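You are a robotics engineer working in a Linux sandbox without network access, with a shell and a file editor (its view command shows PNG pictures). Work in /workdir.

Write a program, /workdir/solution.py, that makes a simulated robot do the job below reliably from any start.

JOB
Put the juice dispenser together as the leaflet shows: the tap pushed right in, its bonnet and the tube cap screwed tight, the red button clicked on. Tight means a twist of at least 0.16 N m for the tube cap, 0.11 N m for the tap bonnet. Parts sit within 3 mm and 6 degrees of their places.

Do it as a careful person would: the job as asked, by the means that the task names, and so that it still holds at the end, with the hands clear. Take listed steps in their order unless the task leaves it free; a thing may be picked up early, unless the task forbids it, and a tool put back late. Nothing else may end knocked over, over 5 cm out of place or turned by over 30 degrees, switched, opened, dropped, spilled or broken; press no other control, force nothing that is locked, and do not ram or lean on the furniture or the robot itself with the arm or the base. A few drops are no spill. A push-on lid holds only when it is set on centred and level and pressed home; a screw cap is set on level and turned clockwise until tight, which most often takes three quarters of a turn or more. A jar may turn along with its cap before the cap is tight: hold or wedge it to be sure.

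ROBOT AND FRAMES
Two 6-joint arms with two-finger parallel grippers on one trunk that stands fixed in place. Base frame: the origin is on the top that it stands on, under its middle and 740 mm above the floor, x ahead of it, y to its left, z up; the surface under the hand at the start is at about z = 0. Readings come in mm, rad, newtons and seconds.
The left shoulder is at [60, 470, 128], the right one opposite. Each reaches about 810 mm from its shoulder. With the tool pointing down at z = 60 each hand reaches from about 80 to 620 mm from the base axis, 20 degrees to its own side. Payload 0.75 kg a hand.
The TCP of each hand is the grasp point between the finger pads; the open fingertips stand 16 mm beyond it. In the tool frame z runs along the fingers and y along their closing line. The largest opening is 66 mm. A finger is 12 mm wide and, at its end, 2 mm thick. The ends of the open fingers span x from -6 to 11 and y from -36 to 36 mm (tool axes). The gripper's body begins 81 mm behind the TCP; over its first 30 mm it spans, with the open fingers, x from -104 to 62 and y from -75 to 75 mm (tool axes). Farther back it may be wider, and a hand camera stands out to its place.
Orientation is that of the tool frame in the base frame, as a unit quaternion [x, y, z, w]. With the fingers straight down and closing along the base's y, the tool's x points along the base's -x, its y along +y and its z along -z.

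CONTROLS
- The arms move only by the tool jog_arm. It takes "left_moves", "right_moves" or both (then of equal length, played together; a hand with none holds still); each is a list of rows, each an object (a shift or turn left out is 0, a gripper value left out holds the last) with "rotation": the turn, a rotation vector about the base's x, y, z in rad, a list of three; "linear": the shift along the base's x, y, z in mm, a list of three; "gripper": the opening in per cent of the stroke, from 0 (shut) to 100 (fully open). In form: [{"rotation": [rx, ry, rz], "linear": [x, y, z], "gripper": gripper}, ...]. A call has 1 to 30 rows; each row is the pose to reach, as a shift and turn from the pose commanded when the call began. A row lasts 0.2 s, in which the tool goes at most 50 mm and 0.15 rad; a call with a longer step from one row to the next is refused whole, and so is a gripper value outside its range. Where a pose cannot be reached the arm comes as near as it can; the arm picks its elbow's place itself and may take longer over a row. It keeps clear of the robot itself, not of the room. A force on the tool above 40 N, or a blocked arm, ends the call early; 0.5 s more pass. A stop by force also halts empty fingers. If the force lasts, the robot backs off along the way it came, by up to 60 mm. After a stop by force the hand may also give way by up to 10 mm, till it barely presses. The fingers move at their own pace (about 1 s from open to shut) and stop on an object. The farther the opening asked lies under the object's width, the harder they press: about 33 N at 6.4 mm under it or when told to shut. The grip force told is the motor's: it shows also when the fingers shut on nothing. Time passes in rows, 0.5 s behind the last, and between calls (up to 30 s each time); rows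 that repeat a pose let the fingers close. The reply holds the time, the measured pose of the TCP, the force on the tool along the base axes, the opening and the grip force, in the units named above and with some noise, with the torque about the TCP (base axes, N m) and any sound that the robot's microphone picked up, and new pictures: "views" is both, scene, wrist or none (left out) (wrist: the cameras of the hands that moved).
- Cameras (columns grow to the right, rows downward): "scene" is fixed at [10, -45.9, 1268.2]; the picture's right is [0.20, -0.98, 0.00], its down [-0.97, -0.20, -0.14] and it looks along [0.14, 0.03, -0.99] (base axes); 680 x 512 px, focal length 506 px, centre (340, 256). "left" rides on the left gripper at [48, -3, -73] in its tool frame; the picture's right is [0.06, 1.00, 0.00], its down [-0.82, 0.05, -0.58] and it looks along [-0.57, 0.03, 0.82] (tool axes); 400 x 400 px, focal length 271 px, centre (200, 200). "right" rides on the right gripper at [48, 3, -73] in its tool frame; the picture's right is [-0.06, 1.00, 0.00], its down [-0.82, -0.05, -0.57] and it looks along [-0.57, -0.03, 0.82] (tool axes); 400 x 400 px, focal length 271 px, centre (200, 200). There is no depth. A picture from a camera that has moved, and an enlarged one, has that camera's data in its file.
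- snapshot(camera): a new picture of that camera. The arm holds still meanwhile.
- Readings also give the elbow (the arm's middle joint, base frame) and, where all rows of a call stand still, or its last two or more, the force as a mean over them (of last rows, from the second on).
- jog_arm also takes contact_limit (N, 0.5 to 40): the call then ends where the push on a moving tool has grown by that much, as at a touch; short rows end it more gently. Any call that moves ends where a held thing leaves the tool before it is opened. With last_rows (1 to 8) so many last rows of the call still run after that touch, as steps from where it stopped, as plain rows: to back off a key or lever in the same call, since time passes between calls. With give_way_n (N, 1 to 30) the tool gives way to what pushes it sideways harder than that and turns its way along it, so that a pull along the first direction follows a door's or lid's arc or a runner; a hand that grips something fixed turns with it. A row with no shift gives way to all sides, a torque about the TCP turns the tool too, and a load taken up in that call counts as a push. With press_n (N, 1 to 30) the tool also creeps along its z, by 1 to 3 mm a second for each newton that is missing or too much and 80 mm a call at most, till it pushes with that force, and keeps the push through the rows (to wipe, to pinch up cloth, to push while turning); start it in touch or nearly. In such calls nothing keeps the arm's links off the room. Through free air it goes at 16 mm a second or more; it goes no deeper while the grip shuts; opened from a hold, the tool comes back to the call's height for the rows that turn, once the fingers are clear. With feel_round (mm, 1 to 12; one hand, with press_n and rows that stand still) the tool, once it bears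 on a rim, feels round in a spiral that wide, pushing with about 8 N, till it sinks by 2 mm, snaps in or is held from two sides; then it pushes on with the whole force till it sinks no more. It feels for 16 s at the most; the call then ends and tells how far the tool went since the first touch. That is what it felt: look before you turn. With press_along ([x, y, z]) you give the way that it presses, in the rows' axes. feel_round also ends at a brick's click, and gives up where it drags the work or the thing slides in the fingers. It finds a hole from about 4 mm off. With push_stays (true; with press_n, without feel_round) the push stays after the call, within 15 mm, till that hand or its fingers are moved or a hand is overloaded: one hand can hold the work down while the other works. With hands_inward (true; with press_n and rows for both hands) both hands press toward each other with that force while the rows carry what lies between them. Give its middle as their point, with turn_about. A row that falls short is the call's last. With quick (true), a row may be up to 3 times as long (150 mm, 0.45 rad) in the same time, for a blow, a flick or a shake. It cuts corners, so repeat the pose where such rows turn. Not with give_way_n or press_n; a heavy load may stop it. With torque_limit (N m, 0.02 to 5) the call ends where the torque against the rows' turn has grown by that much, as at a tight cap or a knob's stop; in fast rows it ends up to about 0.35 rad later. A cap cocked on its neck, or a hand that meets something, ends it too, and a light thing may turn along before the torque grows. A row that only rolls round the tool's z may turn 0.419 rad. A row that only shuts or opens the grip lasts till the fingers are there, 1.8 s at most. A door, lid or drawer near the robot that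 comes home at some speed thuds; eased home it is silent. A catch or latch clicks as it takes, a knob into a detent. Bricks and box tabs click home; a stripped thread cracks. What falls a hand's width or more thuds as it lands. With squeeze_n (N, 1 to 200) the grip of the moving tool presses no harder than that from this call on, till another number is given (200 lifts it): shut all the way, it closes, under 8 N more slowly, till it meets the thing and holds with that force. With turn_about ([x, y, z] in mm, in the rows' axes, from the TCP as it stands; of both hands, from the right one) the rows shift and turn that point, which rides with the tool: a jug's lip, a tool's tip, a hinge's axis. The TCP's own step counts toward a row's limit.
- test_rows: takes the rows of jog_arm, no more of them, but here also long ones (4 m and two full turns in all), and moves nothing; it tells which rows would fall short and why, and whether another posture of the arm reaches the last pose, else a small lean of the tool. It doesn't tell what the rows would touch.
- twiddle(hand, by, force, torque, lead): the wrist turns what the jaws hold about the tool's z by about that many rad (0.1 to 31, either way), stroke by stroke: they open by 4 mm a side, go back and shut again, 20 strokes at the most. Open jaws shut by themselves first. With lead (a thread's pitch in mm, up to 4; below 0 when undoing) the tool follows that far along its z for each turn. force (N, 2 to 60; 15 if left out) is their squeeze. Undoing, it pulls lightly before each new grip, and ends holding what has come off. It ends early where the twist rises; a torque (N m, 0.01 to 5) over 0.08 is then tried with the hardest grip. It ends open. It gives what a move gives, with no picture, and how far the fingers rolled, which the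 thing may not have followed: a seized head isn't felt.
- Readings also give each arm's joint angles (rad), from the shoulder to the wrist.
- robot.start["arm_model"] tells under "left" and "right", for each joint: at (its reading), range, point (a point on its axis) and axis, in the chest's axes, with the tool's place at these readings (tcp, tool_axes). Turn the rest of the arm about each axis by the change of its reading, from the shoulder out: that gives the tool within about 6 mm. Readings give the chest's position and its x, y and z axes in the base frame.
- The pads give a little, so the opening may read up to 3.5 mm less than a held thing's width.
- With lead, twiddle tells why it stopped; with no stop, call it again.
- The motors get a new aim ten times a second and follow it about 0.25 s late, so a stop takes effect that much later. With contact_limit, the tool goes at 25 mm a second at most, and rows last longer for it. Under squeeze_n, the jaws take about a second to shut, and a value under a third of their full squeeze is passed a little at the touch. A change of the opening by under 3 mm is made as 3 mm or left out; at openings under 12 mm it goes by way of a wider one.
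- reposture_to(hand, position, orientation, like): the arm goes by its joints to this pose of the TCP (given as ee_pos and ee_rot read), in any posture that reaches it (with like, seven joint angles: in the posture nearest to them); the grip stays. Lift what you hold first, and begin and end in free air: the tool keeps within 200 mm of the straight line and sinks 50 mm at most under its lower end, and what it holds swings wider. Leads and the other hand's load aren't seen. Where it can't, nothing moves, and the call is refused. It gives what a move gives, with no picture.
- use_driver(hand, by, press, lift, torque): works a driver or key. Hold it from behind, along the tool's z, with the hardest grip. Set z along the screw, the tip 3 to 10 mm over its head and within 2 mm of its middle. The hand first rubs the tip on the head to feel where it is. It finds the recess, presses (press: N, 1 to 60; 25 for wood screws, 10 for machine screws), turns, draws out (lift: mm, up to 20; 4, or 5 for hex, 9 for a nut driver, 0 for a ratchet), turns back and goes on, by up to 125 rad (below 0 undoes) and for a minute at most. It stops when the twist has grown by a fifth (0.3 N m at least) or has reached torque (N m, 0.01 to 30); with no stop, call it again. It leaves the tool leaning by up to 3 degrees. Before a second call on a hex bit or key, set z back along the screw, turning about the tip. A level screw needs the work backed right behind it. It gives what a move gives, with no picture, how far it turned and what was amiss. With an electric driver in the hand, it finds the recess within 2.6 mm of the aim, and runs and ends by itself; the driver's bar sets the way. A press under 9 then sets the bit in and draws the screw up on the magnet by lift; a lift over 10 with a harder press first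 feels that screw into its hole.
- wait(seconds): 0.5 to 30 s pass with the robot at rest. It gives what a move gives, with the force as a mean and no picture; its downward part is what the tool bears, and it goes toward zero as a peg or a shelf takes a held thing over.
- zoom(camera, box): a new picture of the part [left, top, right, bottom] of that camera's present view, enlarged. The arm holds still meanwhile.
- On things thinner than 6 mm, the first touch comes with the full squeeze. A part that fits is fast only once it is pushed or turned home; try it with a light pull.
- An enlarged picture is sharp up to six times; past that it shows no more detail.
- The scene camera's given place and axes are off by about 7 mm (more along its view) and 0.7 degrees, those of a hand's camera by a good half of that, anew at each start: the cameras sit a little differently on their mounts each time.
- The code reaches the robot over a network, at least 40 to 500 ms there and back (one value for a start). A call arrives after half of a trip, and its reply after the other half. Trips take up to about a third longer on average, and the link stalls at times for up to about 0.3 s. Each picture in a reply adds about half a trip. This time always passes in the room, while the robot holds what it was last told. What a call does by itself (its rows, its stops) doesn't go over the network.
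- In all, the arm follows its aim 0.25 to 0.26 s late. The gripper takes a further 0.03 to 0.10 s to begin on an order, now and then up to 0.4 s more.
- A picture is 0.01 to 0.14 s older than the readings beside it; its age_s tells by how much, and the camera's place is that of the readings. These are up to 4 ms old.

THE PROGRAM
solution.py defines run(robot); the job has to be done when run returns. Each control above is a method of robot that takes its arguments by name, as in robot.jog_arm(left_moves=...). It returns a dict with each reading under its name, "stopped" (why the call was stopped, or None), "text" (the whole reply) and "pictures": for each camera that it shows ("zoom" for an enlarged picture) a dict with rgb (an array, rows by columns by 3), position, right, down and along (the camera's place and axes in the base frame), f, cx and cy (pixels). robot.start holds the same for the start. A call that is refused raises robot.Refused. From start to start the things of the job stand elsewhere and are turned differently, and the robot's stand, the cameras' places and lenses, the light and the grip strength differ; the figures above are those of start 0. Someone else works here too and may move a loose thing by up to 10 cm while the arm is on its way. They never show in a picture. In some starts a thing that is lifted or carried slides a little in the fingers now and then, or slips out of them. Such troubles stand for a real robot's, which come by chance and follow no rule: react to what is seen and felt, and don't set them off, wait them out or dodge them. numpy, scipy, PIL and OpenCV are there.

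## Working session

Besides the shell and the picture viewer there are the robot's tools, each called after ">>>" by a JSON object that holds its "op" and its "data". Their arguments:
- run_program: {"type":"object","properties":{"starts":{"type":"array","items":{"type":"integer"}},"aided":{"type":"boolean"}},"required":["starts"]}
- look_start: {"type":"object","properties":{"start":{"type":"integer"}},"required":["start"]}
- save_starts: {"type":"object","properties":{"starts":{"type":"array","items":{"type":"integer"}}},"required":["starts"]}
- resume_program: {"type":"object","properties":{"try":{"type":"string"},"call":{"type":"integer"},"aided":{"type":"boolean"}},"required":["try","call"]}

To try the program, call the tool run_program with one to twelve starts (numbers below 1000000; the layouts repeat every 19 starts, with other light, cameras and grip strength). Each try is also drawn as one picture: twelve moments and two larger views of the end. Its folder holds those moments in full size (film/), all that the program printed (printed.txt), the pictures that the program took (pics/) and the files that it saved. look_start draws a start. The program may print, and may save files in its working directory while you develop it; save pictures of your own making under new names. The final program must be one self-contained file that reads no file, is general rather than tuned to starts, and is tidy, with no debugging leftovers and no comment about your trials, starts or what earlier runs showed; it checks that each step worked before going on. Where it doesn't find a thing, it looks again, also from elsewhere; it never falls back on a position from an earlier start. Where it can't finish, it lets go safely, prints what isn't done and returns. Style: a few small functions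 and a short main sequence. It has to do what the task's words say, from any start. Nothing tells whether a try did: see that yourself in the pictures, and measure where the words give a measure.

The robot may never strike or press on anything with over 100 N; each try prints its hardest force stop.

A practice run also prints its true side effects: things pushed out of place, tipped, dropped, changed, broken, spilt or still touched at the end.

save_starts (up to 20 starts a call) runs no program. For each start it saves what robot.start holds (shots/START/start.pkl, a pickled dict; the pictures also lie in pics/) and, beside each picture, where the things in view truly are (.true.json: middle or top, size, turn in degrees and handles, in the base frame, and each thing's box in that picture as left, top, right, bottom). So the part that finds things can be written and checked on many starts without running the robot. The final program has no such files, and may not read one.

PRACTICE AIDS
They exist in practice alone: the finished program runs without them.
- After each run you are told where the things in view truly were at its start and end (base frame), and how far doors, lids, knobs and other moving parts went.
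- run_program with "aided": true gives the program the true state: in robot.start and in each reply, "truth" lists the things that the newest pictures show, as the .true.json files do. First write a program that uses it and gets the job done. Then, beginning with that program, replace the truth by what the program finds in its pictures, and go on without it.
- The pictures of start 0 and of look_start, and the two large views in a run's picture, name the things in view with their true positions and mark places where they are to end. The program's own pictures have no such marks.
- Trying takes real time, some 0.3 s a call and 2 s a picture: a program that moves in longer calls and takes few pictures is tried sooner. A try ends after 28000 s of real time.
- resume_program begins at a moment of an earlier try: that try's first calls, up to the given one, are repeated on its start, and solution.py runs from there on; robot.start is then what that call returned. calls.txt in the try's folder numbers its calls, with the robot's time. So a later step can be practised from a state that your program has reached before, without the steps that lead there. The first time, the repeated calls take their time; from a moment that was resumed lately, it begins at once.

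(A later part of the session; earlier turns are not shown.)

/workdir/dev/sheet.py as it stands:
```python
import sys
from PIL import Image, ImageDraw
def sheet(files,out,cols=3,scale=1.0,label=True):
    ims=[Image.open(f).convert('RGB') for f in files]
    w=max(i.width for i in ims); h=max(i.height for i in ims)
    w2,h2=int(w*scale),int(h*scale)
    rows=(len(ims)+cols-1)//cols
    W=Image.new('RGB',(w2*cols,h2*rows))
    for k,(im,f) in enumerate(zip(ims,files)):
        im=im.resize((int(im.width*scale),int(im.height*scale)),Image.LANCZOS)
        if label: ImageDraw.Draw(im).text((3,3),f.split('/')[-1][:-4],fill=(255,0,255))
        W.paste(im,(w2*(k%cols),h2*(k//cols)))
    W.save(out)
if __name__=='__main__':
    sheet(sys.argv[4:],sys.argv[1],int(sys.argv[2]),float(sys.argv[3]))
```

View /workdir/pics/a.png

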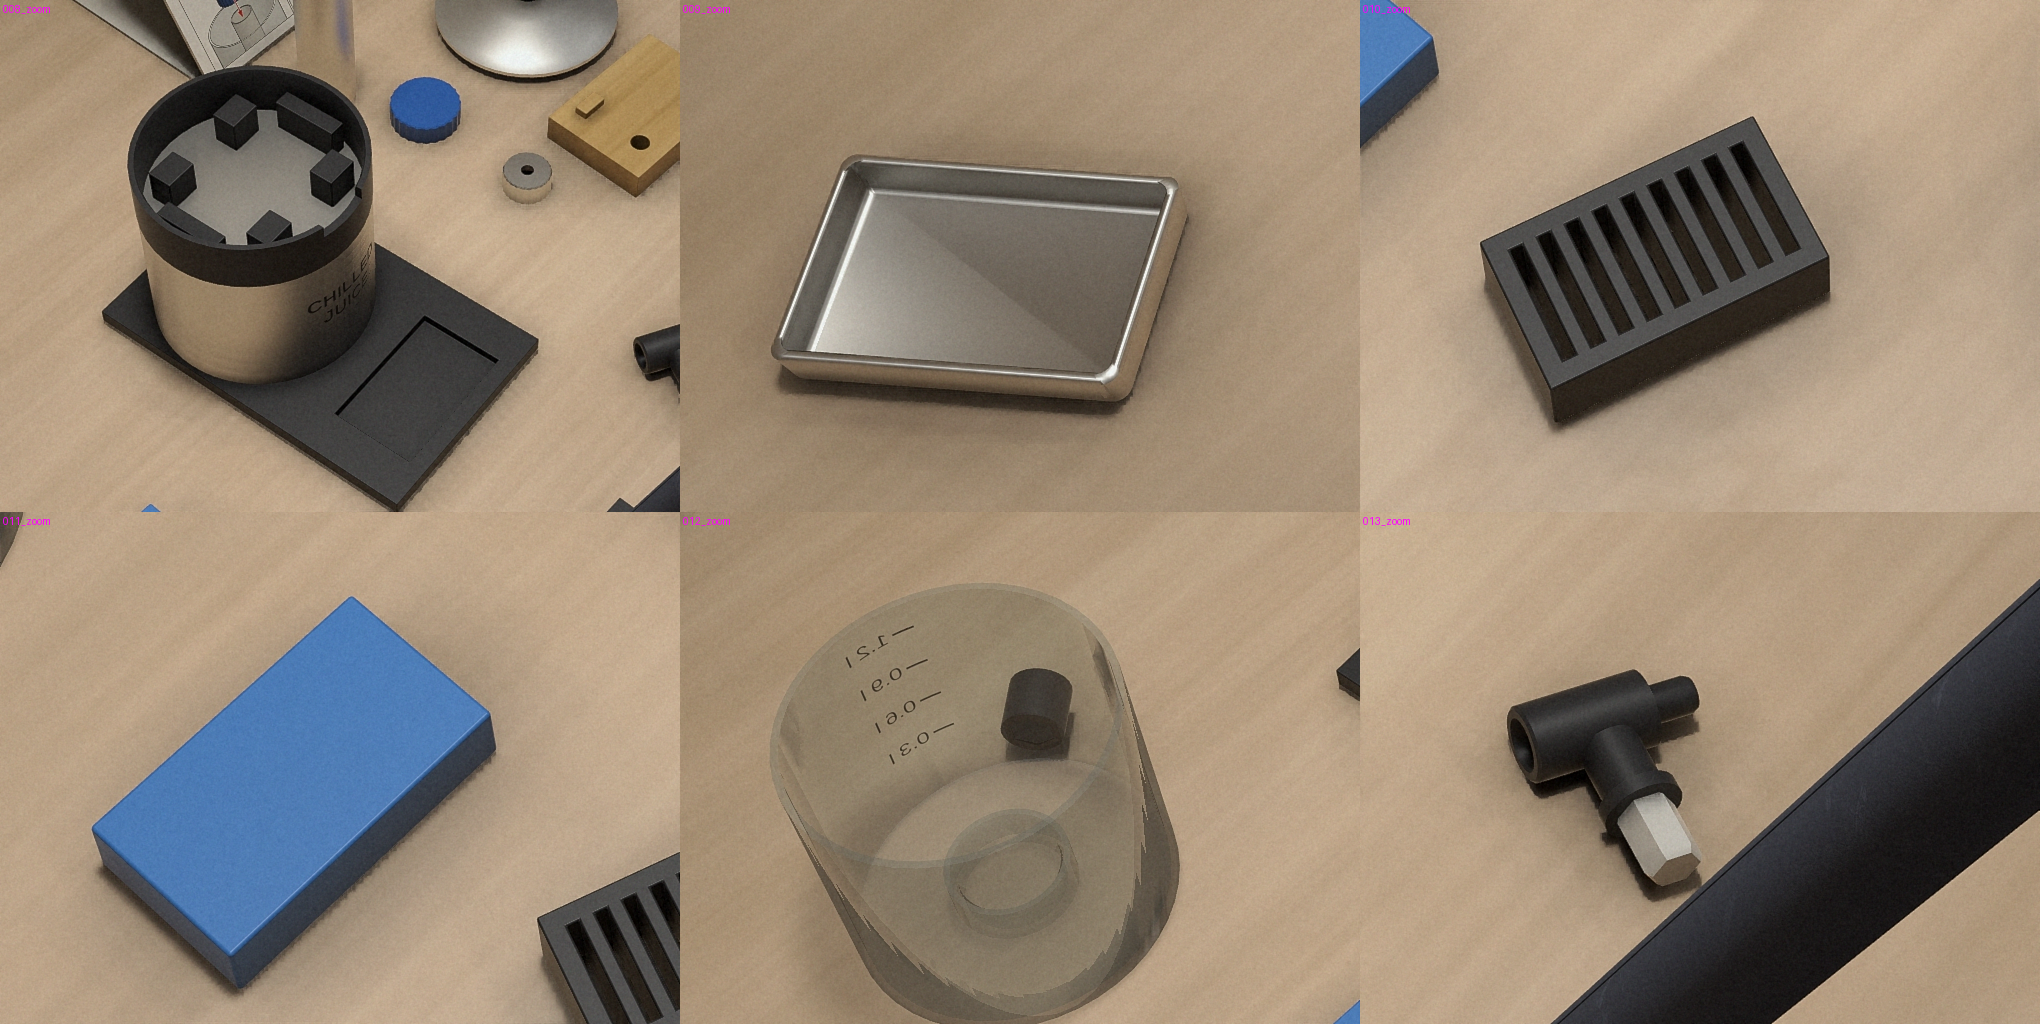

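View /workdir/pics/b.png

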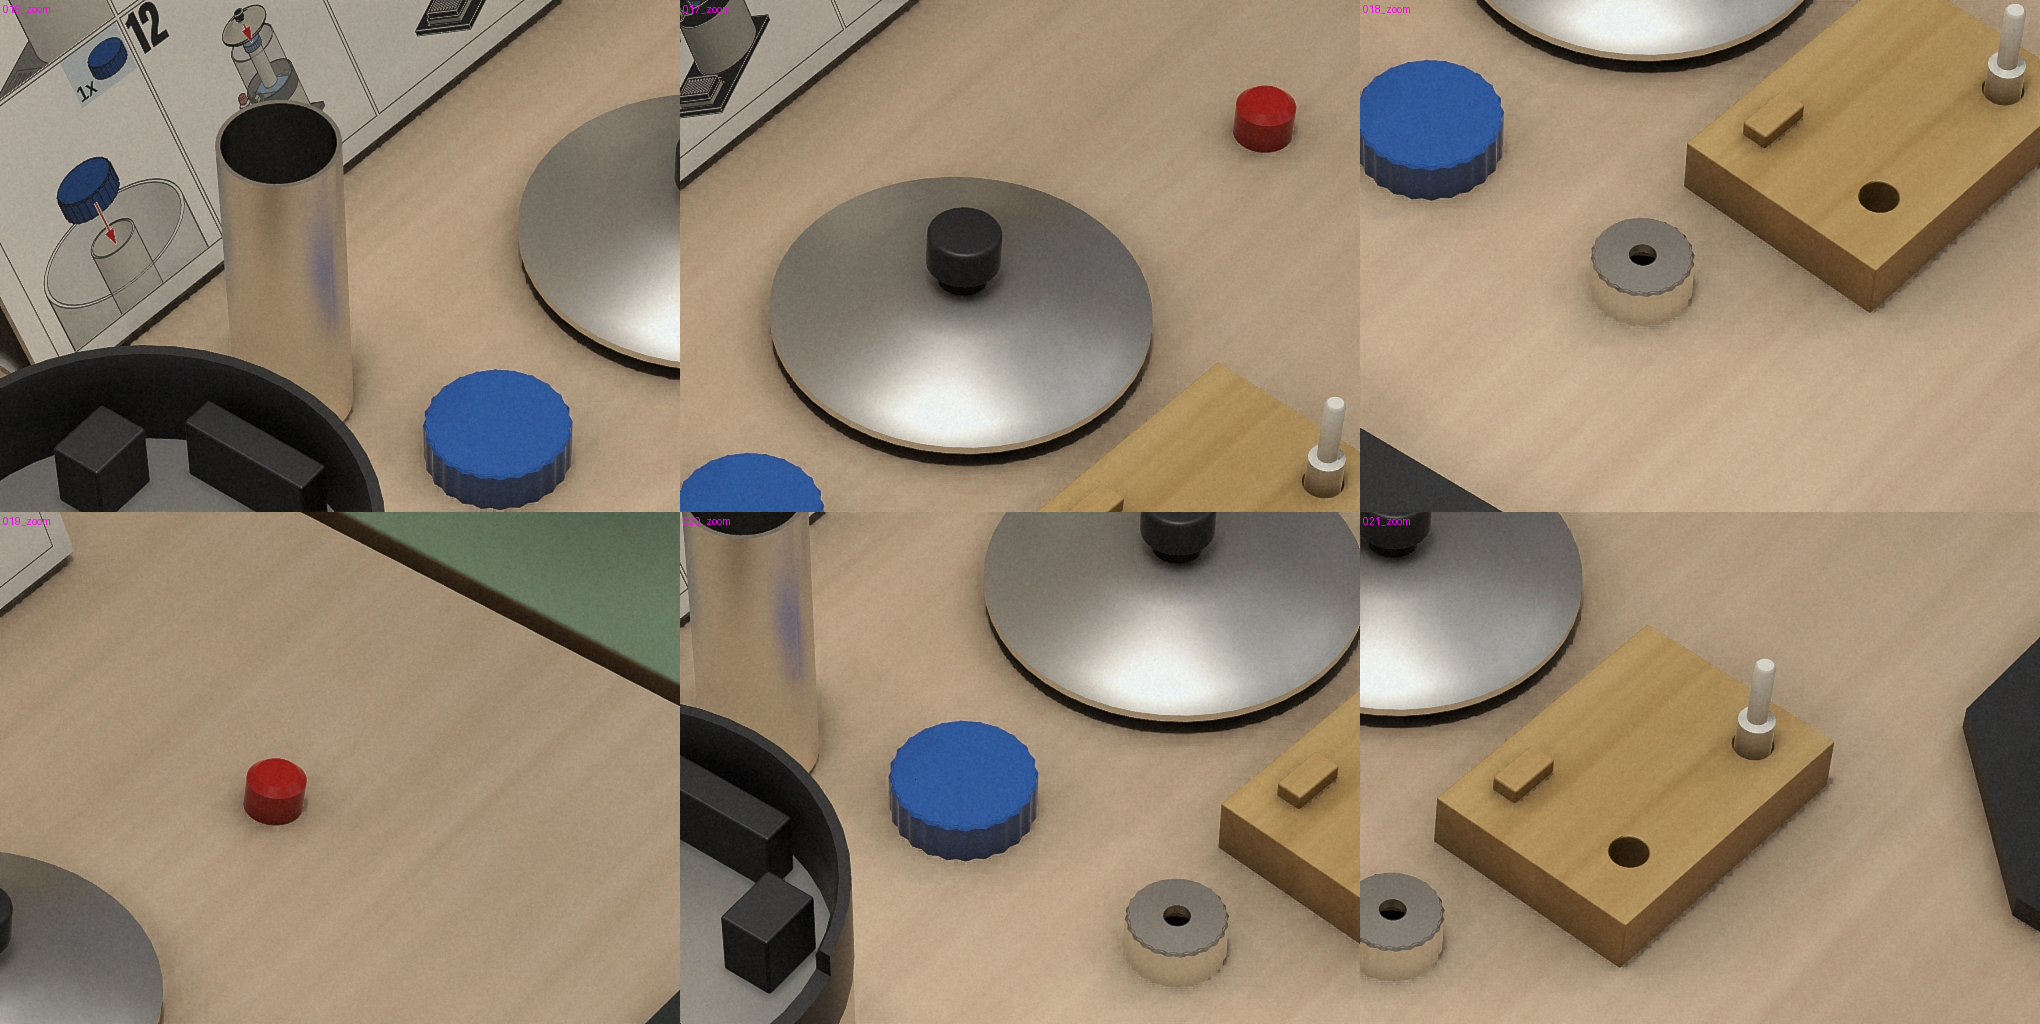

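View /workdir/pics/c.png

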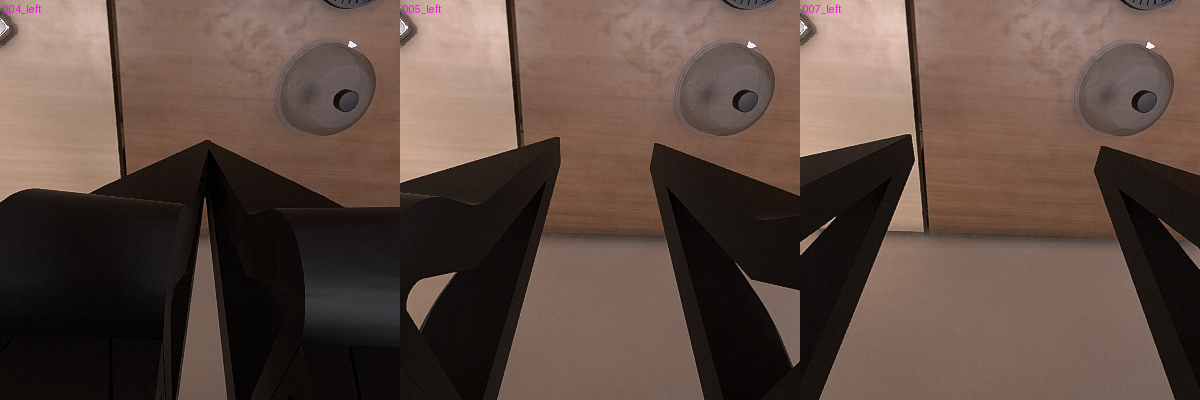

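```bash
cd /workdir; cat > dev/lib0.py <<'EOF'
import numpy as np, pickle, time
from scipy.spatial.transform import Rotation as Rot
np.set_printoptions(precision=2,suppress=True,linewidth=200)
def rx(a): c,s=np.cos(a),np.sin(a); return np.array([[1,0,0],[0,c,-s],[0,s,c]])
def ry(a): c,s=np.cos(a),np.sin(a); return np.array([[c,0,s],[0,1,0],[-s,0,c]])
def rz(a): c,s=np.cos(a),np.sin(a); return np.array([[c,-s,0],[s,c,0],[0,0,1]])
def T(R=None,p=(0,0,0)):
    M=np.eye(4); M[:3,3]=p
    if R is not None: M[:3,:3]=R
    return M
def inv(M): return T(M[:3,:3].T,-M[:3,:3].T@M[:3,3])
def rv(R): return Rot.from_matrix(R[:3,:3]).as_rotvec()
def ex(v): return Rot.from_rotvec(v).as_matrix()
SIDE={'left':1,'right':-1}
LO=np.array([-3.054,-1.815,.035,-3.054,-1.832,-3.054]); HI=np.array([3.054,1.221,3.106,3.054,2.199,3.054])
UP=np.hypot(59.55,300); BEND=np.arctan2(59.55,300)
def fk(h,q):
    s=-SIDE[h]
    p=np.array([60,470.*SIDE[h],128]); R=rz(s*q[0])@ry(q[1])
    e=p+R@[59.55,0,300]; R=R@ry(q[2])
    w=e+R@[0,0,300]; R=R@rz(s*q[3])@ry(q[4])@rz(s*q[5])
    return T(R,w+R@[0,0,199.7])
def ik(h,M):
    s=-SIDE[h]
    w=M[:3,3]-199.7*M[:3,2]-[60,470.*SIDE[h],128]
    a=np.arctan2(w[1],w[0]); d=np.linalg.norm(w)
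    c=(d*d-UP*UP-300*300)/(2*UP*300)
    if abs(c)>0.995: return None
    b=np.arccos(c)
    q2=np.arctan2(np.hypot(w[0],w[1]),w[2])-np.arctan2(300*np.sin(b),UP+300*np.cos(b))-BEND
    q3=b+BEND
    W=(rz(a)@ry(q2+q3)).T@M[:3,:3]
    q=np.array([s*a,q2,q3,s*np.arctan2(W[1,2],W[0,2]),np.arccos(np.clip(W[2,2],-1,1)),s*np.arctan2(W[2,1],-W[2,0])])
    return q if np.all(q>LO+.03) and np.all(q<HI-.03) else None
def down(p,yaw=0,lean=0):
    """tool down; yaw 0: camera toward -x; lean>0 tips the fingers away from the camera side"""
    return T(rz(yaw)@ry(np.pi-lean),p)
class Bot:
    def __init__(s,robot):
        s.r=robot; s.last=robot.start; s.log=[]
        s.cmd={h:s.pose(h) for h in SIDE}
    def pose(s,h): return T(Rot.from_quat(s.last[h+'_ee_rot']).as_matrix(),s.last[h+'_ee_pos'])
    def q(s,h): return np.delete(s.last[h+'_joint angles'],2)
    def call(s,name,**k):
        r=getattr(s.r,name)(**k)
        if 'left_ee_pos' in r or 'right_ee_pos' in r: s.last={**s.last,**r}
        if r.get('stopped'): print('STOP',r['stopped'])
        return r
    def rows(s,h,Ms,grip=None,**k):
        for i in range(0,len(Ms),30):
            C=s.cmd[h]
            rows=[{'linear':(M[:3,3]-C[:3,3]).tolist(),'rotation':rv(M[:3,:3]@C[:3,:3].T).tolist()} for M in Ms[i:i+30]]
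            if grip is not None: rows[0]['gripper']=grip
            r=s.call('jog_arm',**{h+'_moves':rows},**k)
            s.cmd[h]=Ms[i:i+30][-1]
            if r.get('stopped'): s.cmd[h]=s.pose(h); break
        return r
    def line(s,h,M,step=30,still=0,**k):
        C=s.cmd[h]; w=rv(M[:3,:3]@C[:3,:3].T); d=M[:3,3]-C[:3,3]
        n=int(max(np.linalg.norm(d)/step,np.linalg.norm(w)/.13))+1
        return s.rows(h,[T(ex(w*t)@C[:3,:3],C[:3,3]+d*t) for t in np.arange(1,n+1)/n]+[M]*still,**k)
    def joint(s,h,M,still=0,**k):
        q0=ik(h,s.cmd[h]); q1=ik(h,M)
        if q0 is None: q0=s.q(h)
        n=1
        while True:
            Ms=[s.cmd[h]]+[fk(h,q0+(q1-q0)*t) for t in np.arange(1,n+1)/n]
            if all(np.linalg.norm(a[:3,3]-b[:3,3])<45 and np.linalg.norm(rv(a[:3,:3].T@b[:3,:3]))<.14 for a,b in zip(Ms,Ms[1:])): break
            n+=1
        return s.rows(h,Ms[1:]+[M]*still,**k)
    def pic(s,cam,box=None,tag=''):
        r=s.call('snapshot',camera=cam) if box is None else s.call('zoom',camera=cam,box=[int(b) for b in box])
        p=r['pictures'][cam if box is None else 'zoom']
        s.log.append(dict(cam=cam,tag=tag,pic=p,read={k:v for k,v in s.last.items() if k not in('pictures','text')},cmd=dict(s.cmd),truth=r.get('truth')))
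        return p
    def zoom_at(s,cam,c,pt,size,tag=''):
        d=np.array(pt)-c['position']; z=d@c['along']; u=c['cx']+c['f']*(d@c['right'])/z; v=c['cy']+c['f']*(d@c['down'])/z
        H,W=c['rgb'].shape[:2]
        hh=min(H/2,max(H/12,size/2*c['f']/z)); hw=hh*W/H
        u=np.clip(u,hw,W-hw); v=np.clip(v,hh,H-hh)
        return s.pic(cam,[u-hw,v-hh,u+hw,v+hh],tag)
    def save(s): pickle.dump(s.log,open('log.pkl','wb'))
    def show(s,h,tag=''):
        e=s.pose(h); c=s.cmd[h]
        print(tag,h,'pos',e[:3,3],'err',e[:3,3]-c[:3,3],np.degrees(rv(e[:3,:3]@c[:3,:3].T)),'F',s.last[h+'_contact_force'],'M',s.last[h+'_moment'],'gap',s.last[h+'_finger_gap'],s.last[h+'_gripper_force'])
EOF
cat > solution.py <<'EOF'
import sys; sys.path.insert(0,'/workdir/dev')
from lib0 import *
def run(robot):
    b=Bot(robot); tr={t['name']:t for t in robot.start['truth']}
    t0=time.time()
    b.joint('left',down([250,520,330]),still=2)
    S=np.array(tr['dispenser stand']['centre']); 
    rng=np.random.default_rng(0)
    # views of the stand from many postures
    for h in ['right','left']:
        n=0
        while n<22:
            yaw=rng.uniform(-2.5,2.5); lean=rng.uniform(-.6,.3); roll=rng.uniform(-.4,.4)
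            R=rz(yaw)@ry(np.pi-lean)@rx(roll)
            d=rng.uniform(190,300)
            aim=S+[0,0,20]
            look=R@np.array([-.33,0,.94])
            cam=aim-look*d
            M=T(R,cam-R@[48,0,-73])
            if M[2,3]<200 or ik(h,M) is None or M[0,3]<130 or M[0,3]>400: continue
            q0=b.q(h); q1=ik(h,M)
            if min(fk(h,q0+(q1-q0)*t)[2,3] for t in np.linspace(0,1,20))<190 or abs(q1[3])>1.3: continue
            b.joint(h,M,still=3); b.show(h,n); b.pic(h,tag='stand'); n+=1
        b.joint(h,down([250,520*SIDE[h],330]),still=2)
    b.save(); print(time.time()-t0)
EOF
```

```text
(no output)
```

>>> {"op": "run_program", "data": {"starts": [14], "aided": true}}

```text
start 14: the program ran to its end; ended at 245 s after 97 calls; force stops 0; side effects: none; picture: runs/004_start14/film.png
truly, at the start (base frame, mm): dispenser stand middle [269.0, -43.0, 74.0], turned -85.0 degrees; drip pan middle [344.0, 381.0, 8.0], turned -143.0 degrees; drip grid middle [107.0, 125.0, 11.0], turned 68.0 degrees; cooling block middle [223.0, 166.0, 11.0], turned 90.0 degrees; juice tank middle [410.0, 187.0, 60.0], turned 43.0 degrees; tap body middle [68.0, -171.0, 12.0], turned 151.0 degrees; valve plunger middle [201.0, -357.0, 35.0], turned -92.0 degrees; ice tube middle [409.0, -200.0, 60.0], turned -179.0 degrees; tank lid middle [351.0, -351.0, 24.0], turned -2.0 degrees; tap bonnet middle [249.0, -226.0, 8.0], turned -167.0 degrees; tap button middle [331.0, -503.0, 8.0], turned 84.0 degrees; tube cap middle [341.0, -228.0, 8.0], turned -107.0 degrees; tap holder middle [223.0, -323.0, 14.0], turned -92.0 degrees; leaflet middle [568.0, -354.0, 133.0], turned -89.0 degrees
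truly, at the end (base frame, mm): dispenser stand middle [269.0, -43.0, 74.0], turned -85.0 degrees; drip pan middle [344.0, 381.0, 8.0], turned -143.0 degrees; drip grid middle [107.0, 125.0, 11.0], turned 68.0 degrees; cooling block middle [223.0, 166.0, 11.0], turned 90.0 degrees; juice tank middle [410.0, 187.0, 60.0], turned 43.0 degrees; tap body middle [68.0, -171.0, 12.0], turned 151.0 degrees; valve plunger middle [201.0, -357.0, 35.0], turned -92.0 degrees; ice tube middle [409.0, -200.0, 60.0], turned -179.0 degrees; tank lid middle [351.0, -351.0, 24.0], turned -2.0 degrees; tap bonnet middle [249.0, -226.0, 8.0], turned -167.0 degrees; tap button middle [331.0, -503.0, 8.0], turned 84.0 degrees; tube cap middle [341.0, -228.0, 8.0], turned -107.0 degrees; tap holder middle [223.0, -323.0, 14.0], turned -92.0 degrees; leaflet middle [568.0, -354.0, 133.0], turned -89.0 degrees
os [264.3  32.8 290.9] err [ 1.51 -0.54 -2.82] [-0.21  0.73  0.23] F [-3.7, 7.2, -4.1] M [-0.15, -0.03, 0.02] gap 65.9 0.1
4 left pos [308.8  28.  231.3] err [1.74 0.74 0.23] [-0.25  0.16  0.31] F [-0.8, 2.1, 1.5] M [0.12, -0.01, -0.05] gap 65.9 0.1
5 left pos [285.    2.8 219.7] err [ 0.1  -0.48 -7.35] [ 0.72  1.29 -0.08] F [2.2, -2.4, 1.2] M [0.12, 0.13, 0.01] gap 65.9 0.1
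6 left pos [223.5  -4.1 264.6] err [  0.99  -3.16 -11.04] [2.81 1.05 0.54] F [1.9, -9.3, 3.1] M [0.14, 0.11, 0.03] gap 65.9 0.2
7 left pos [238.3 -22.8 216.7] err [-1.71  1.56 -3.59] [ 2.15  0.44 -0.15] F [-2.6, 4.8, -1.6] M [0.01, -0.01, -0.01] gap 65.9 0.1
8 left pos [224.5   3.5 226.7] err [ -0.27  -3.02 -10.78] [ 1.99 -0.41  0.31] F [2.5, -7.0, 0.5] M [-0.13, -0.06, 0.04] gap 65.9 0.1
9 left pos [323.8  31.8 263.9] err [ 0.79 -0.4  -2.77] [-0.01  0.9   0.27] F [-2.2, 4.0, -0.4] M [-0.02, -0.06, 0.04] gap 65.9 0.0
10 left pos [285.7  -7.9 224.2] err [  2.88  -2.23 -13.31] [ 2.63  2.04 -0.01] F [5.4, -10.2, 2.4] M [0.06, 0.14, -0.03] gap 65.9 0.0
11 left pos [262.  -34.4 211.1] err [-0.55  1.15 -2.83] [1.93 0.06 0.02] F [-3.0, 8.0, -2.5] M [-0.04, -0.03, 0.03] gap 65.9 0.0
12 left pos [257.2 -10.8 191.3] err [ -0.59  -1.92 -12.87] [ 2.52 -0.05  0.16] F [4.3, -10.6, 2.2] M [0.1, 0.03, -0.06] gap 65.9 0.0
13 left pos [241.2  -9.3 224. ] err [  0.91  -1.57 -12.16] [2.62 1.65 0.34] F [2.4, -8.6, 1.7] M [0.03, 0.05, -0.02] gap 65.9 0.0
14 left pos [276.9  14.5 268. ] err [ 0.21  0.01 -1.93] [-0.02  0.19 -0.13] F [-5.5, 10.3, -6.0] M [-0.12, -0.15, 0.04] gap 65.9 0.1
15 left pos [293.8  -2.9 221.7] err [  1.12  -2.27 -13.69] [ 2.77  0.34 -0.48] F [6.5, -9.9, 3.1] M [0.16, 0.0, -0.07] gap 65.9 0.1
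16 left pos [180.    5.9 251.1] err [  0.17  -3.55 -10.17] [ 0.86 -0.06  0.  ] F [1.9, -6.6, 1.7] M [-0.14, 0.02, -0.09] gap 65.9 0.0
17 left pos [291.6 -11.8 210. ] err [-0.42  0.52 -2.91] [ 1.27 -0.52  0.1 ] F [-7.3, 10.5, -4.4] M [-0.12, -0.09, 0.09] gap 65.9 0.0
18 left pos [231.4 -44.6 249.9] err [-0.78 -0.1  -2.75] [ 1.87 -0.28  0.07] F [-2.8, 10.5, -4.3] M [-0.13, 0.04, -0.02] gap 65.9 0.0
19 left pos [231.8  17.2 248.7] err [-1.18 -1.8  -9.64] [2.97 0.43 0.33] F [2.8, -7.9, 3.4] M [0.14, 0.03, -0.04] gap 65.9 0.1
20 left pos [266.7 -29.4 258.7] err [-0.54  0.03 -2.33] [ 1.69 -0.17 -0.01] F [-2.7, 4.5, -1.3] M [-0.11, -0.1, 0.02] gap 65.9 0.1
21 left pos [285.8  22.3 244.3] err [  0.99  -2.12 -10.97] [ 2.79  1.33 -0.5 ] F [4.9, -7.8, 2.8] M [0.1, 0.13, -0.09] gap 65.9 0.1
192.5721070766449
```

```bash
cd /workdir; d=runs/004_start14; head -24 $d/printed.txt; python3 dev/sheet.py pics/a.png 5 1 $(ls $d/pics/*_right.png | sed -n 2,16p)
```

```text
0 right pos [ 253.1 -127.5  259. ] err [-0.12 -4.77 -1.92] [-0.63  1.19 -0.16] F [-2.9, -4.6, -3.1] M [-0.21, 0.03, 0.02] gap 65.9 0.0
1 right pos [254.6 -91.  256.8] err [ 1.94  1.39 -6.06] [-2.26  0.99 -0.55] F [3.7, 6.1, 2.8] M [-0.15, 0.14, -0.04] gap 65.9 0.0
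2 right pos [235.5 -52.2 236.4] err [ 0.04 -0.96 -2.17] [0.05 0.31 0.  ] F [-2.8, -9.1, -4.6] M [0.23, 0.0, 0.09] gap 65.9 0.0
3 right pos [279.  -11.5 227.6] err [-0.92  0.53 -2.6 ] [-1.84 -0.22  0.13] F [-4.8, -9.4, -5.1] M [0.16, -0.13, 0.01] gap 65.9 0.1
4 right pos [190.6 -34.9 241. ] err [ 0.35  3.67 -8.19] [-1.58 -0.36 -0.33] F [0.9, 9.9, 3.5] M [-0.12, 0.12, -0.05] gap 65.9 0.1
5 right pos [ 274.  -103.4  245.2] err [ 1.49  1.37 -6.52] [-1.55  0.16 -0.3 ] F [2.8, 4.2, 1.5] M [-0.12, 0.04, 0.01] gap 65.9 0.0
6 right pos [201.1 -26.3 288.5] err [-0.4   0.43 -2.44] [-1.01 -0.41  0.19] F [-2.2, -9.3, -5.6] M [0.21, 0.02, 0.01] gap 65.9 0.0
7 right pos [205.4 -23.7 232.7] err [ 0.88 -0.5   1.85] [ 0.08 -0.62 -0.29] F [0.2, 2.2, 2.6] M [-0.06, 0.13, 0.02] gap 65.9 0.1
8 right pos [179.6 -36.7 212.4] err [ 0.27  2.51 -9.63] [-0.96  0.31  0.  ] F [1.2, 10.6, 2.3] M [-0.16, 0.07, -0.09] gap 65.9 0.1
9 right pos [249.8 -23.3 298.3] err [-0.91  0.26 -1.59] [-1.55 -0.52 -0.01] F [-4.7, -10.6, -6.9] M [0.12, -0.12, -0.03] gap 65.9 0.0
10 right pos [290.1 -33.  202.1] err [-0.96  0.1   1.13] [-1.48  0.29 -0.14] F [-1.1, -1.6, 1.2] M [-0.04, 0.09, 0.04] gap 65.9 0.0
11 right pos [314.8 -51.6 208.8] err [ 0.22  0.3  -7.66] [-1.82 -0.05  0.35] F [0.5, 0.3, -0.8] M [-0.02, -0.02, 0.04] gap 65.9 0.0
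12 right pos [275.8 -65.3 251.4] err [ 2.58  1.54 -7.4 ] [-2.47  0.72 -0.07] F [5.4, 7.5, 3.0] M [-0.14, 0.14, 0.04] gap 65.9 0.0
13 right pos [292.5 -58.5 240.7] err [-1.13  0.66 -1.64] [-0.19  0.95 -0.41] F [-4.6, -5.8, -3.1] M [0.04, 0.06, 0.01] gap 65.9 0.0
14 right pos [217.1 -66.8 221.3] err [-0.74  0.46 -7.84] [-0.9   1.09  0.11] F [2.8, 8.9, 2.1] M [-0.15, 0.1, -0.05] gap 65.9 0.1
15 right pos [165.4 -63.5 252.1] err [ 0.48  3.31 -6.04] [-1.36 -0.55 -0.4 ] F [0.6, 7.5, 2.3] M [-0.06, 0.04, -0.03] gap 65.9 0.0
16 right pos [201.6 -71.8 214.8] err [-2.03  1.83 -6.16] [-1.67 -0.31 -0.32] F [1.0, 6.8, 2.5] M [-0.23, -0.02, -0.05] gap 65.9 0.1
17 right pos [264.3 -41.5 302.5] err [ 0.72  0.05 -3.99] [-1.1  -0.54 -0.34] F [-6.2, -9.3, -7.7] M [0.14, -0.14, -0.1] gap 65.9 0.0
18 right pos [165.1 -62.8 242.9] err [-1.52  2.79 -6.78] [-1.18  0.33  0.09] F [0.0, 9.7, 3.4] M [-0.17, 0.08, -0.07] gap 65.9 0.1
19 right pos [260.5 -87.5 239.4] err [  0.15  -1.1  -12.02] [-1.66  0.53 -0.28] F [1.1, 0.7, -2.8] M [-0.18, 0.02, 0.03] gap 65.9 0.1
20 right pos [347.3 -59.  241.9] err [-0.1  1.  -2.5] [-1.91  0.69  0.16] F [-8.8, -9.4, -5.7] M [0.1, -0.16, -0.09] gap 65.9 0.1
21 right pos [304.4 -56.8 205.4] err [  1.8    0.79 -10.88] [-1.76  0.25 -0.05] F [8.1, 8.3, 2.5] M [-0.1, 0.12, 0.04] gap 65.9 0.0
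0 left pos [239.5  -6.5 196.4] err [-3.66  2.9  -3.85] [ 1.5  -0.42  0.23] F [-3.0, 7.0, -1.5] M [0.04, -0.04, -0.05] gap 65.9 0.1
1 left pos [252.6  13.9 217.8] err [  1.36  -0.17 -13.02] [1.5  1.34 0.04] F [1.2, -2.6, -1.3] M [0.04, 0.1, 0.03] gap 65.9 0.0
```

View /workdir/pics/a.png

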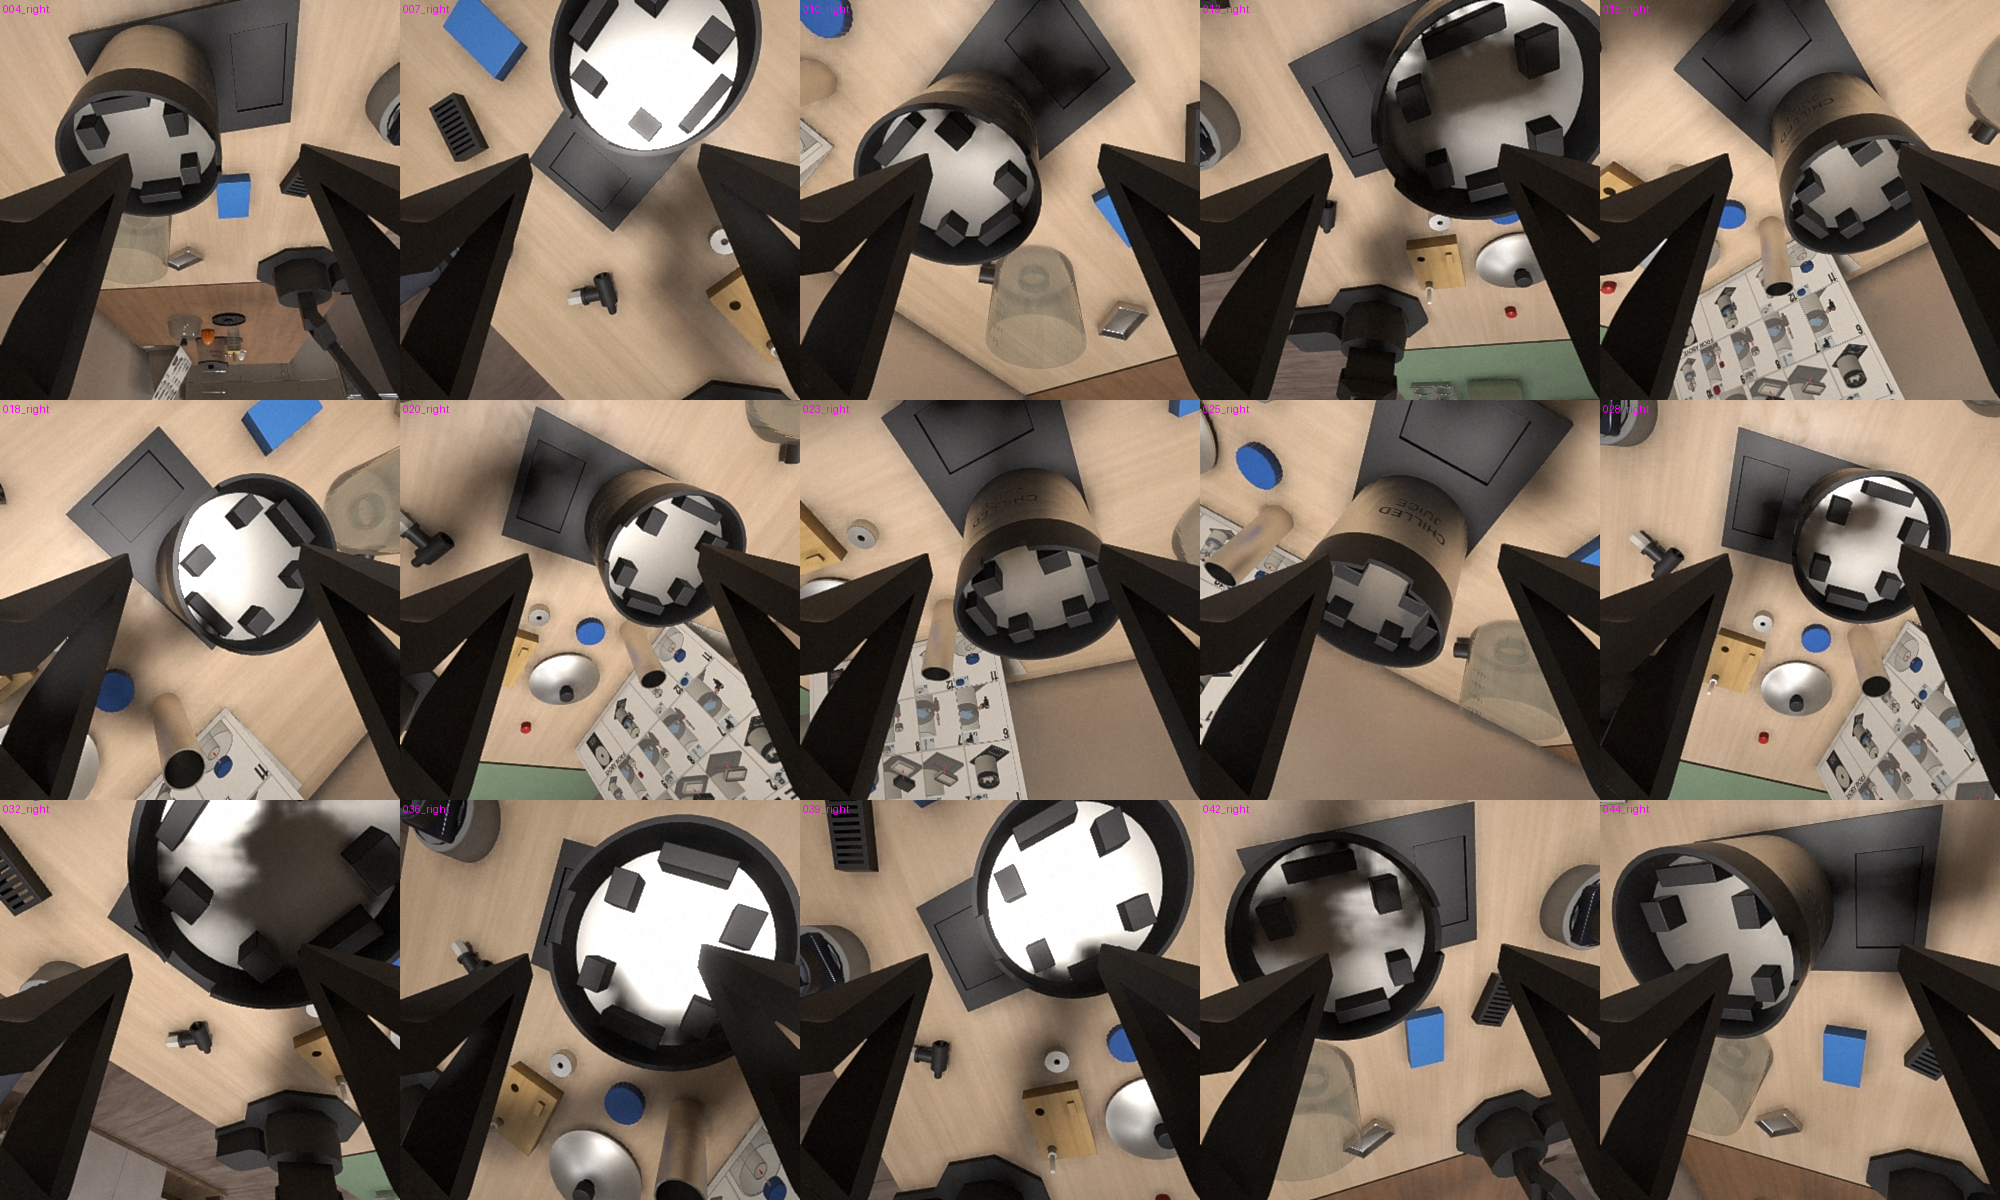

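```bash
cd /workdir; cat > dev/vis0.py <<'EOF'
import numpy as np, cv2, json
from lib0 import T,inv,rv,ex,rx,ry,rz
class Box:
    def __init__(s,c,size,R=None,edges=True):
        s.M=T(R,c); s.h=np.array(size,float)/2; s.show=edges
    def edges(s,eye,step):
        P=[];D=[]
        for a in range(3):
            n=max(1,int(round(2*s.h[a]/step))); t=(np.arange(n)+.5)/n*2-1
            for u in(-1,1):
                for v in(-1,1):
                    p=np.zeros((n,3)); p[:,a]=t*max(s.h[a]-1,0.1); p[:,(a+1)%3]=u*s.h[(a+1)%3]; p[:,(a+2)%3]=v*s.h[(a+2)%3]
                    P.append(p); D.append(np.tile(np.eye(3)[a],(n,1)))
        return np.vstack(P),np.vstack(D)
    def hides(s,eye,d,m):
        with np.errstate(all='ignore'):
            a=(-(s.h+m)-eye)/d; b=(s.h+m-eye)/d
        return np.maximum(np.minimum(a,b).max(1),0)<np.minimum(np.maximum(a,b).min(1),1)
class Tube:
    def __init__(s,c,r,z0,z1,bore=0,R=None,edges=True,solid=True):
        s.M=T(R,c); s.r,s.z0,s.z1,s.bore=r,z0,z1,bore; s.show=edges; s.solid=solid
    def edges(s,eye,step):
        P=[];D=[]
        for r in (s.r,s.bore):
            if r<=0: continue
            n=max(12,int(2*np.pi*r/step)); a=np.arange(n)*2*np.pi/n
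            for z in (s.z0,s.z1):
                P.append(np.c_[r*np.cos(a),r*np.sin(a),np.full(n,z)]); D.append(np.c_[-np.sin(a),np.cos(a),np.zeros(n)])
        k=np.hypot(*eye[:2]); n=max(1,int((s.z1-s.z0)/step))
        if k>s.r:
            for g in(-1,1):
                a=np.arctan2(eye[1],eye[0])+g*np.arccos(s.r/k)
                P.append(np.c_[np.full(n,s.r*np.cos(a)),np.full(n,s.r*np.sin(a)),s.z0+(np.arange(n)+.5)/n*(s.z1-s.z0)]); D.append(np.tile([0,0,1.],(n,1)))
        return np.vstack(P),np.vstack(D)
    def hides(s,eye,d,m):
        if not s.solid: return np.zeros(len(d),bool)
        def span(r):
            A=(d[:,:2]**2).sum(1)+1e-12; B=d[:,:2]@eye[:2]; C=eye[:2]@eye[:2]-r*r
            w=np.sqrt(np.maximum(B*B-A*C,0)); return (-B-w)/A,(-B+w)/A
        with np.errstate(all='ignore'):
            u=(s.z0-m-eye[2])/d[:,2]; v=(s.z1+m-eye[2])/d[:,2]
        a,b=span(s.r+m); a=np.maximum(np.maximum(a,np.minimum(u,v)),0); b=np.minimum(np.minimum(b,np.maximum(u,v)),1)
        if not s.bore: return a<b
        c,e=span(s.bore-m); return (a<b)&((a<c)|(b>e))
class Line:
    def __init__(s,pts,closed=False):
        s.M=np.eye(4); s.pts=np.array(pts,float); s.show=True
        if closed: s.pts=np.vstack([s.pts,s.pts[:1]])
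    def edges(s,eye,step):
        P=[];D=[]
        for a,b in zip(s.pts,s.pts[1:]):
            L=np.linalg.norm(b-a); n=max(1,int(round(L/step))); t=(np.arange(n)+.5)/n
            P.append(a+t[:,None]*(b-a)); D.append(np.tile((b-a)/L,(n,1)))
        return np.vstack(P),np.vstack(D)
    def hides(s,eye,d,m): return np.zeros(len(d),bool)
def ap(M,P): return P@M[:3,:3].T+M[:3,3]
def hidden(model,eye,P,m=-.15):
    h=np.zeros(len(P),bool)
    for s in model:
        I=inv(s.M); e=ap(I,eye); h|=s.hides(e,ap(I,P)-e,m)
    return h
def outline(model,eye,step,all=False):
    P=[];D=[];K=[]
    for k,s in enumerate(model):
        if not s.show: continue
        p,d=s.edges(ap(inv(s.M),eye),step); P.append(ap(s.M,p)); D.append(d@s.M[:3,:3].T); K.append(np.full(len(p),k))
    P=np.vstack(P);D=np.vstack(D);K=np.concatenate(K)
    if all: return P,D,K
    v=~hidden(model,eye,P)
    return P[v],D[v],K[v]
class View:
    def __init__(s,p,mask=None):
        s.rgb=p['rgb']; s.f,s.cx,s.cy=p['f'],p['cx'],p['cy']
        A=np.c_[p['right'],p['down'],p['along']]; u,_,v=np.linalg.svd(A)
        s.pose=T(u@v,p['position']); s.mask=mask
        s.img=cv2.GaussianBlur(np.sqrt(s.rgb.astype(np.float32)+8)*16,(0,0),.7)
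    def px(s,X): return np.stack([s.cx-.5+s.f*X[...,0]/X[...,2],s.cy-.5+s.f*X[...,1]/X[...,2]],-1)
    def ray(s,u,v): return np.array([(u+.5-s.cx)/s.f,(v+.5-s.cy)/s.f,1])
    def free(s,uv,m=2):
        H,W=s.rgb.shape[:2]
        ok=(uv[:,0]>m)&(uv[:,0]<W-1-m)&(uv[:,1]>m)&(uv[:,1]<H-1-m)
        if s.mask is not None: ok[ok]=~s.mask[uv[ok,1].astype(int),uv[ok,0].astype(int)]
        return ok
    def normals(s,X,D):
        uv=s.px(X); t=s.px(X+.1*D)-uv; t/=np.linalg.norm(t,axis=1,keepdims=True)+1e-12
        return uv,np.c_[-t[:,1],t[:,0]]
    def profile(s,uv,n,L,wide=(-2,-1,0,1,2)):
        o=np.arange(-L-1,L+1.01,.5); t=np.c_[n[:,1],-n[:,0]]
        acc=0
        for w in wide:
            q=((uv+w*t)[:,None]+o[None,:,None]*n[:,None]).astype(np.float32)
            acc=acc+cv2.remap(s.img,q[...,0],q[...,1],cv2.INTER_LINEAR,borderMode=cv2.BORDER_REPLICATE)
        acc/=len(wide)
        g=np.linalg.norm(acc[:,2:]-acc[:,:-2],axis=2)
        return o[1:-1],g
    def snap(s,uv,n,L):
        o,g=s.profile(uv,n,L)
        c=g[:,1:-1]; peak=(c>=g[:,:-2])&(c>g[:,2:])
        val=peak*c/(c+12)*np.exp(-.5*(o[1:-1]/(.6*L))**2)
        k=val.argmax(1); i=np.arange(len(k))
        a,b,d=g[i,k],g[i,k+1],g[i,k+2]
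        off=o[k+1]+.5*np.clip(.5*(a-d)/np.minimum(a-2*b+d,-1e-6),-.5,.5)
        return off,(val[i,k]>0)*b*b/(b*b+36)
def load(path):
    p=json.load(open(path+'.json')); p['rgb']=cv2.imread(path+'.png')[...,::-1].copy(); return p
def fit(view,model,M,reach=(10,8,6,4,3,2,2,1.5),sig=(30,30,30,.2,.2,.2),step_px=5):
    """M: object in the camera frame"""
    M0=M; Pinv=np.diag(1/np.array(sig,float)**2)
    for L in reach:
        step=step_px*np.linalg.norm(M[:3,3])/view.f
        P,D,K=outline(model,inv(M)[:3,3],step)
        X=ap(M,P); fr=X[:,2]>10; P,D,X=P[fr],D[fr],X[fr]
        uv,n=view.normals(X,D@M[:3,:3].T); ok=view.free(uv)
        P,X,uv,n=P[ok],X[ok],uv[ok],n[ok]
        if len(P)<8: return M,0,np.zeros((6,6))
        off,w=view.snap(uv,n,L)
        g=np.c_[n,-(n*X[:,:2]).sum(1)/X[:,2]]*view.f/X[:,2:]@M[:3,:3]
        J=np.c_[g,np.cross(P,g)]
        E=inv(M0)@M; e=np.r_[E[:3,3],rv(E)]; x=np.zeros(6)
        for _ in range(4):
            r=off-J@x; ww=w/(1+(r/(.3*L))**2)**2
            H=(J*ww[:,None]).T@J
            x=np.linalg.solve(H+Pinv,J.T@(ww*off)-Pinv@e)
        M=M@T(ex(x[3:]),x[:3])
    r=off-J@x
    return M,float((w*np.exp(-.5*(r/.7)**2)).mean()),H
def shifts(view,model,M,R=60,n_best=3):
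    """coarse search by turning the camera"""
    step=6*np.linalg.norm(M[:3,3])/view.f
    P,D,K=outline(model,inv(M)[:3,3],step); X=ap(M,P); fr=X[:,2]>10
    uv,n=view.normals(X[fr],D[fr]@M[:3,:3].T)
    if not hasattr(view,'maps'):
        gx=cv2.Sobel(view.img,cv2.CV_32F,1,0)/8; gy=cv2.Sobel(view.img,cv2.CV_32F,0,1)/8
        mag=np.sqrt((gx*gx+gy*gy).sum(2))+1e-3; view.maps=[]
        for k in range(8):
            a=k*np.pi/8; g=np.linalg.norm(gx*np.cos(a)+gy*np.sin(a),axis=2)
            m=(g/mag)**8*g*g/(g*g+100)
            m=cv2.GaussianBlur(cv2.dilate(m.astype(np.float32),np.ones((3,3))),(0,0),2)
            if view.mask is not None: m[view.mask]=.15
            view.maps.append(m)
    H,W=view.rgb.shape[:2]; pad=2*R+2
    maps=[cv2.copyMakeBorder(m,pad,pad,pad,pad,cv2.BORDER_CONSTANT,value=.15) for m in view.maps]
    b=np.round(np.arctan2(n[:,1],n[:,0])/np.pi*8).astype(int)%8
    S=np.zeros((2*R+1,2*R+1),np.float32)
    ok=(uv[:,0]>-R)&(uv[:,0]<W+R)&(uv[:,1]>-R)&(uv[:,1]<H+R)
    for (u,v),k in zip(np.round(uv[ok]).astype(int)+pad,b[ok]): S+=maps[k][v-R:v+R+1,u-R:u+R+1]
    out=[]; c=np.clip(uv[ok].mean(0),0,W)
    for _ in range(n_best):
        v,u=np.unravel_index(S.argmax(),S.shape); val=S[v,u]/ok.sum(); S[max(0,v-6):v+7,max(0,u-6):u+7]=0
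        a=view.ray(*c); b2=view.ray(c[0]+u-R,c[1]+v-R); w=np.cross(a/np.linalg.norm(a),b2/np.linalg.norm(b2))
        out.append((val,T(ex(w))@M))
    return out
def draw(view,model,M,scale=2,col=(0,255,0),im=None,step_px=4):
    if im is None: im=cv2.resize(((view.rgb/255.)**.7*255).astype(np.uint8),None,fx=scale,fy=scale,interpolation=cv2.INTER_CUBIC)
    P,D,K=outline(model,inv(M)[:3,3],step_px*np.linalg.norm(M[:3,3])/view.f)
    X=ap(M,P); uv=view.px(X[X[:,2]>10]); uv=uv[view.free(uv,0)]
    for u,v in (uv+.5)*scale-.5: cv2.circle(im,(int(round(u*8)),int(round(v*8))),6,col,-1,cv2.LINE_AA,3)
    return im
def save(name,ims,cols=3):
    if not isinstance(ims,list): ims=[ims]; cols=1
    h=max(i.shape[0] for i in ims); w=max(i.shape[1] for i in ims); cols=min(cols,len(ims))
    W=np.zeros((h*((len(ims)+cols-1)//cols),w*cols,3),np.uint8)
    for k,i in enumerate(ims): W[h*(k//cols):h*(k//cols)+i.shape[0],w*(k%cols):w*(k%cols)+i.shape[1]]=i
    cv2.imwrite('/workdir/pics/'+name+'.png',W[...,::-1])
EOF
cat > dev/t1.py <<'EOF'
from vis0 import *
import pickle
def stand(plate=8,cy=44,rc=68,zf=117,ro=71,ri=66,zr=115,bx=25,by=38,bw=16,bd=16,zb=137,lx=54,lw=10,ld=44,py=-70,pw=86,pd=52,pz=5):
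    m=[Box([0,0,plate/2],[148,236,plate]),Tube([0,cy,0],rc,plate,zf),Tube([0,cy,0],ro,zr,147,ri)]
    m+=[Box([a*bx,cy+b*by,(zf+zb)/2],[bw,bd,zb-zf]) for a in(-1,1) for b in(-1,1)]
    m+=[Box([a*lx,cy,(zf+zb)/2],[lw,ld,zb-zf]) for a in(-1,1)]
    m+=[Line([[a*pw/2,py+b*pd/2,plate] for a,b in[(-1,-1),(1,-1),(1,1),(-1,1)]],True)]
    return m
if __name__=='__main__':
    v=View(load('../runs/003_start14/pics/008_zoom'))
    W=T(rz(np.radians(-85)),[269,-43,0]); M=inv(v.pose)@W
    m=stand()
    M=shifts(v,m[:3],M)[0][1]
    M,sc,H=fit(v,m[:3],M,sig=(10,10,10,.02,.02,.02))
    print(sc,v.pose@M)
    save('a',draw(v,m,M))
EOF
cd dev; python3 t1.py
```

```text
0.46324135871199407 [[  0.1    0.99  -0.01 278.3 ]
 [ -0.99   0.1    0.01 -29.58]
 [  0.01   0.01   1.    -1.68]
 [  0.     0.     0.     1.  ]]
```

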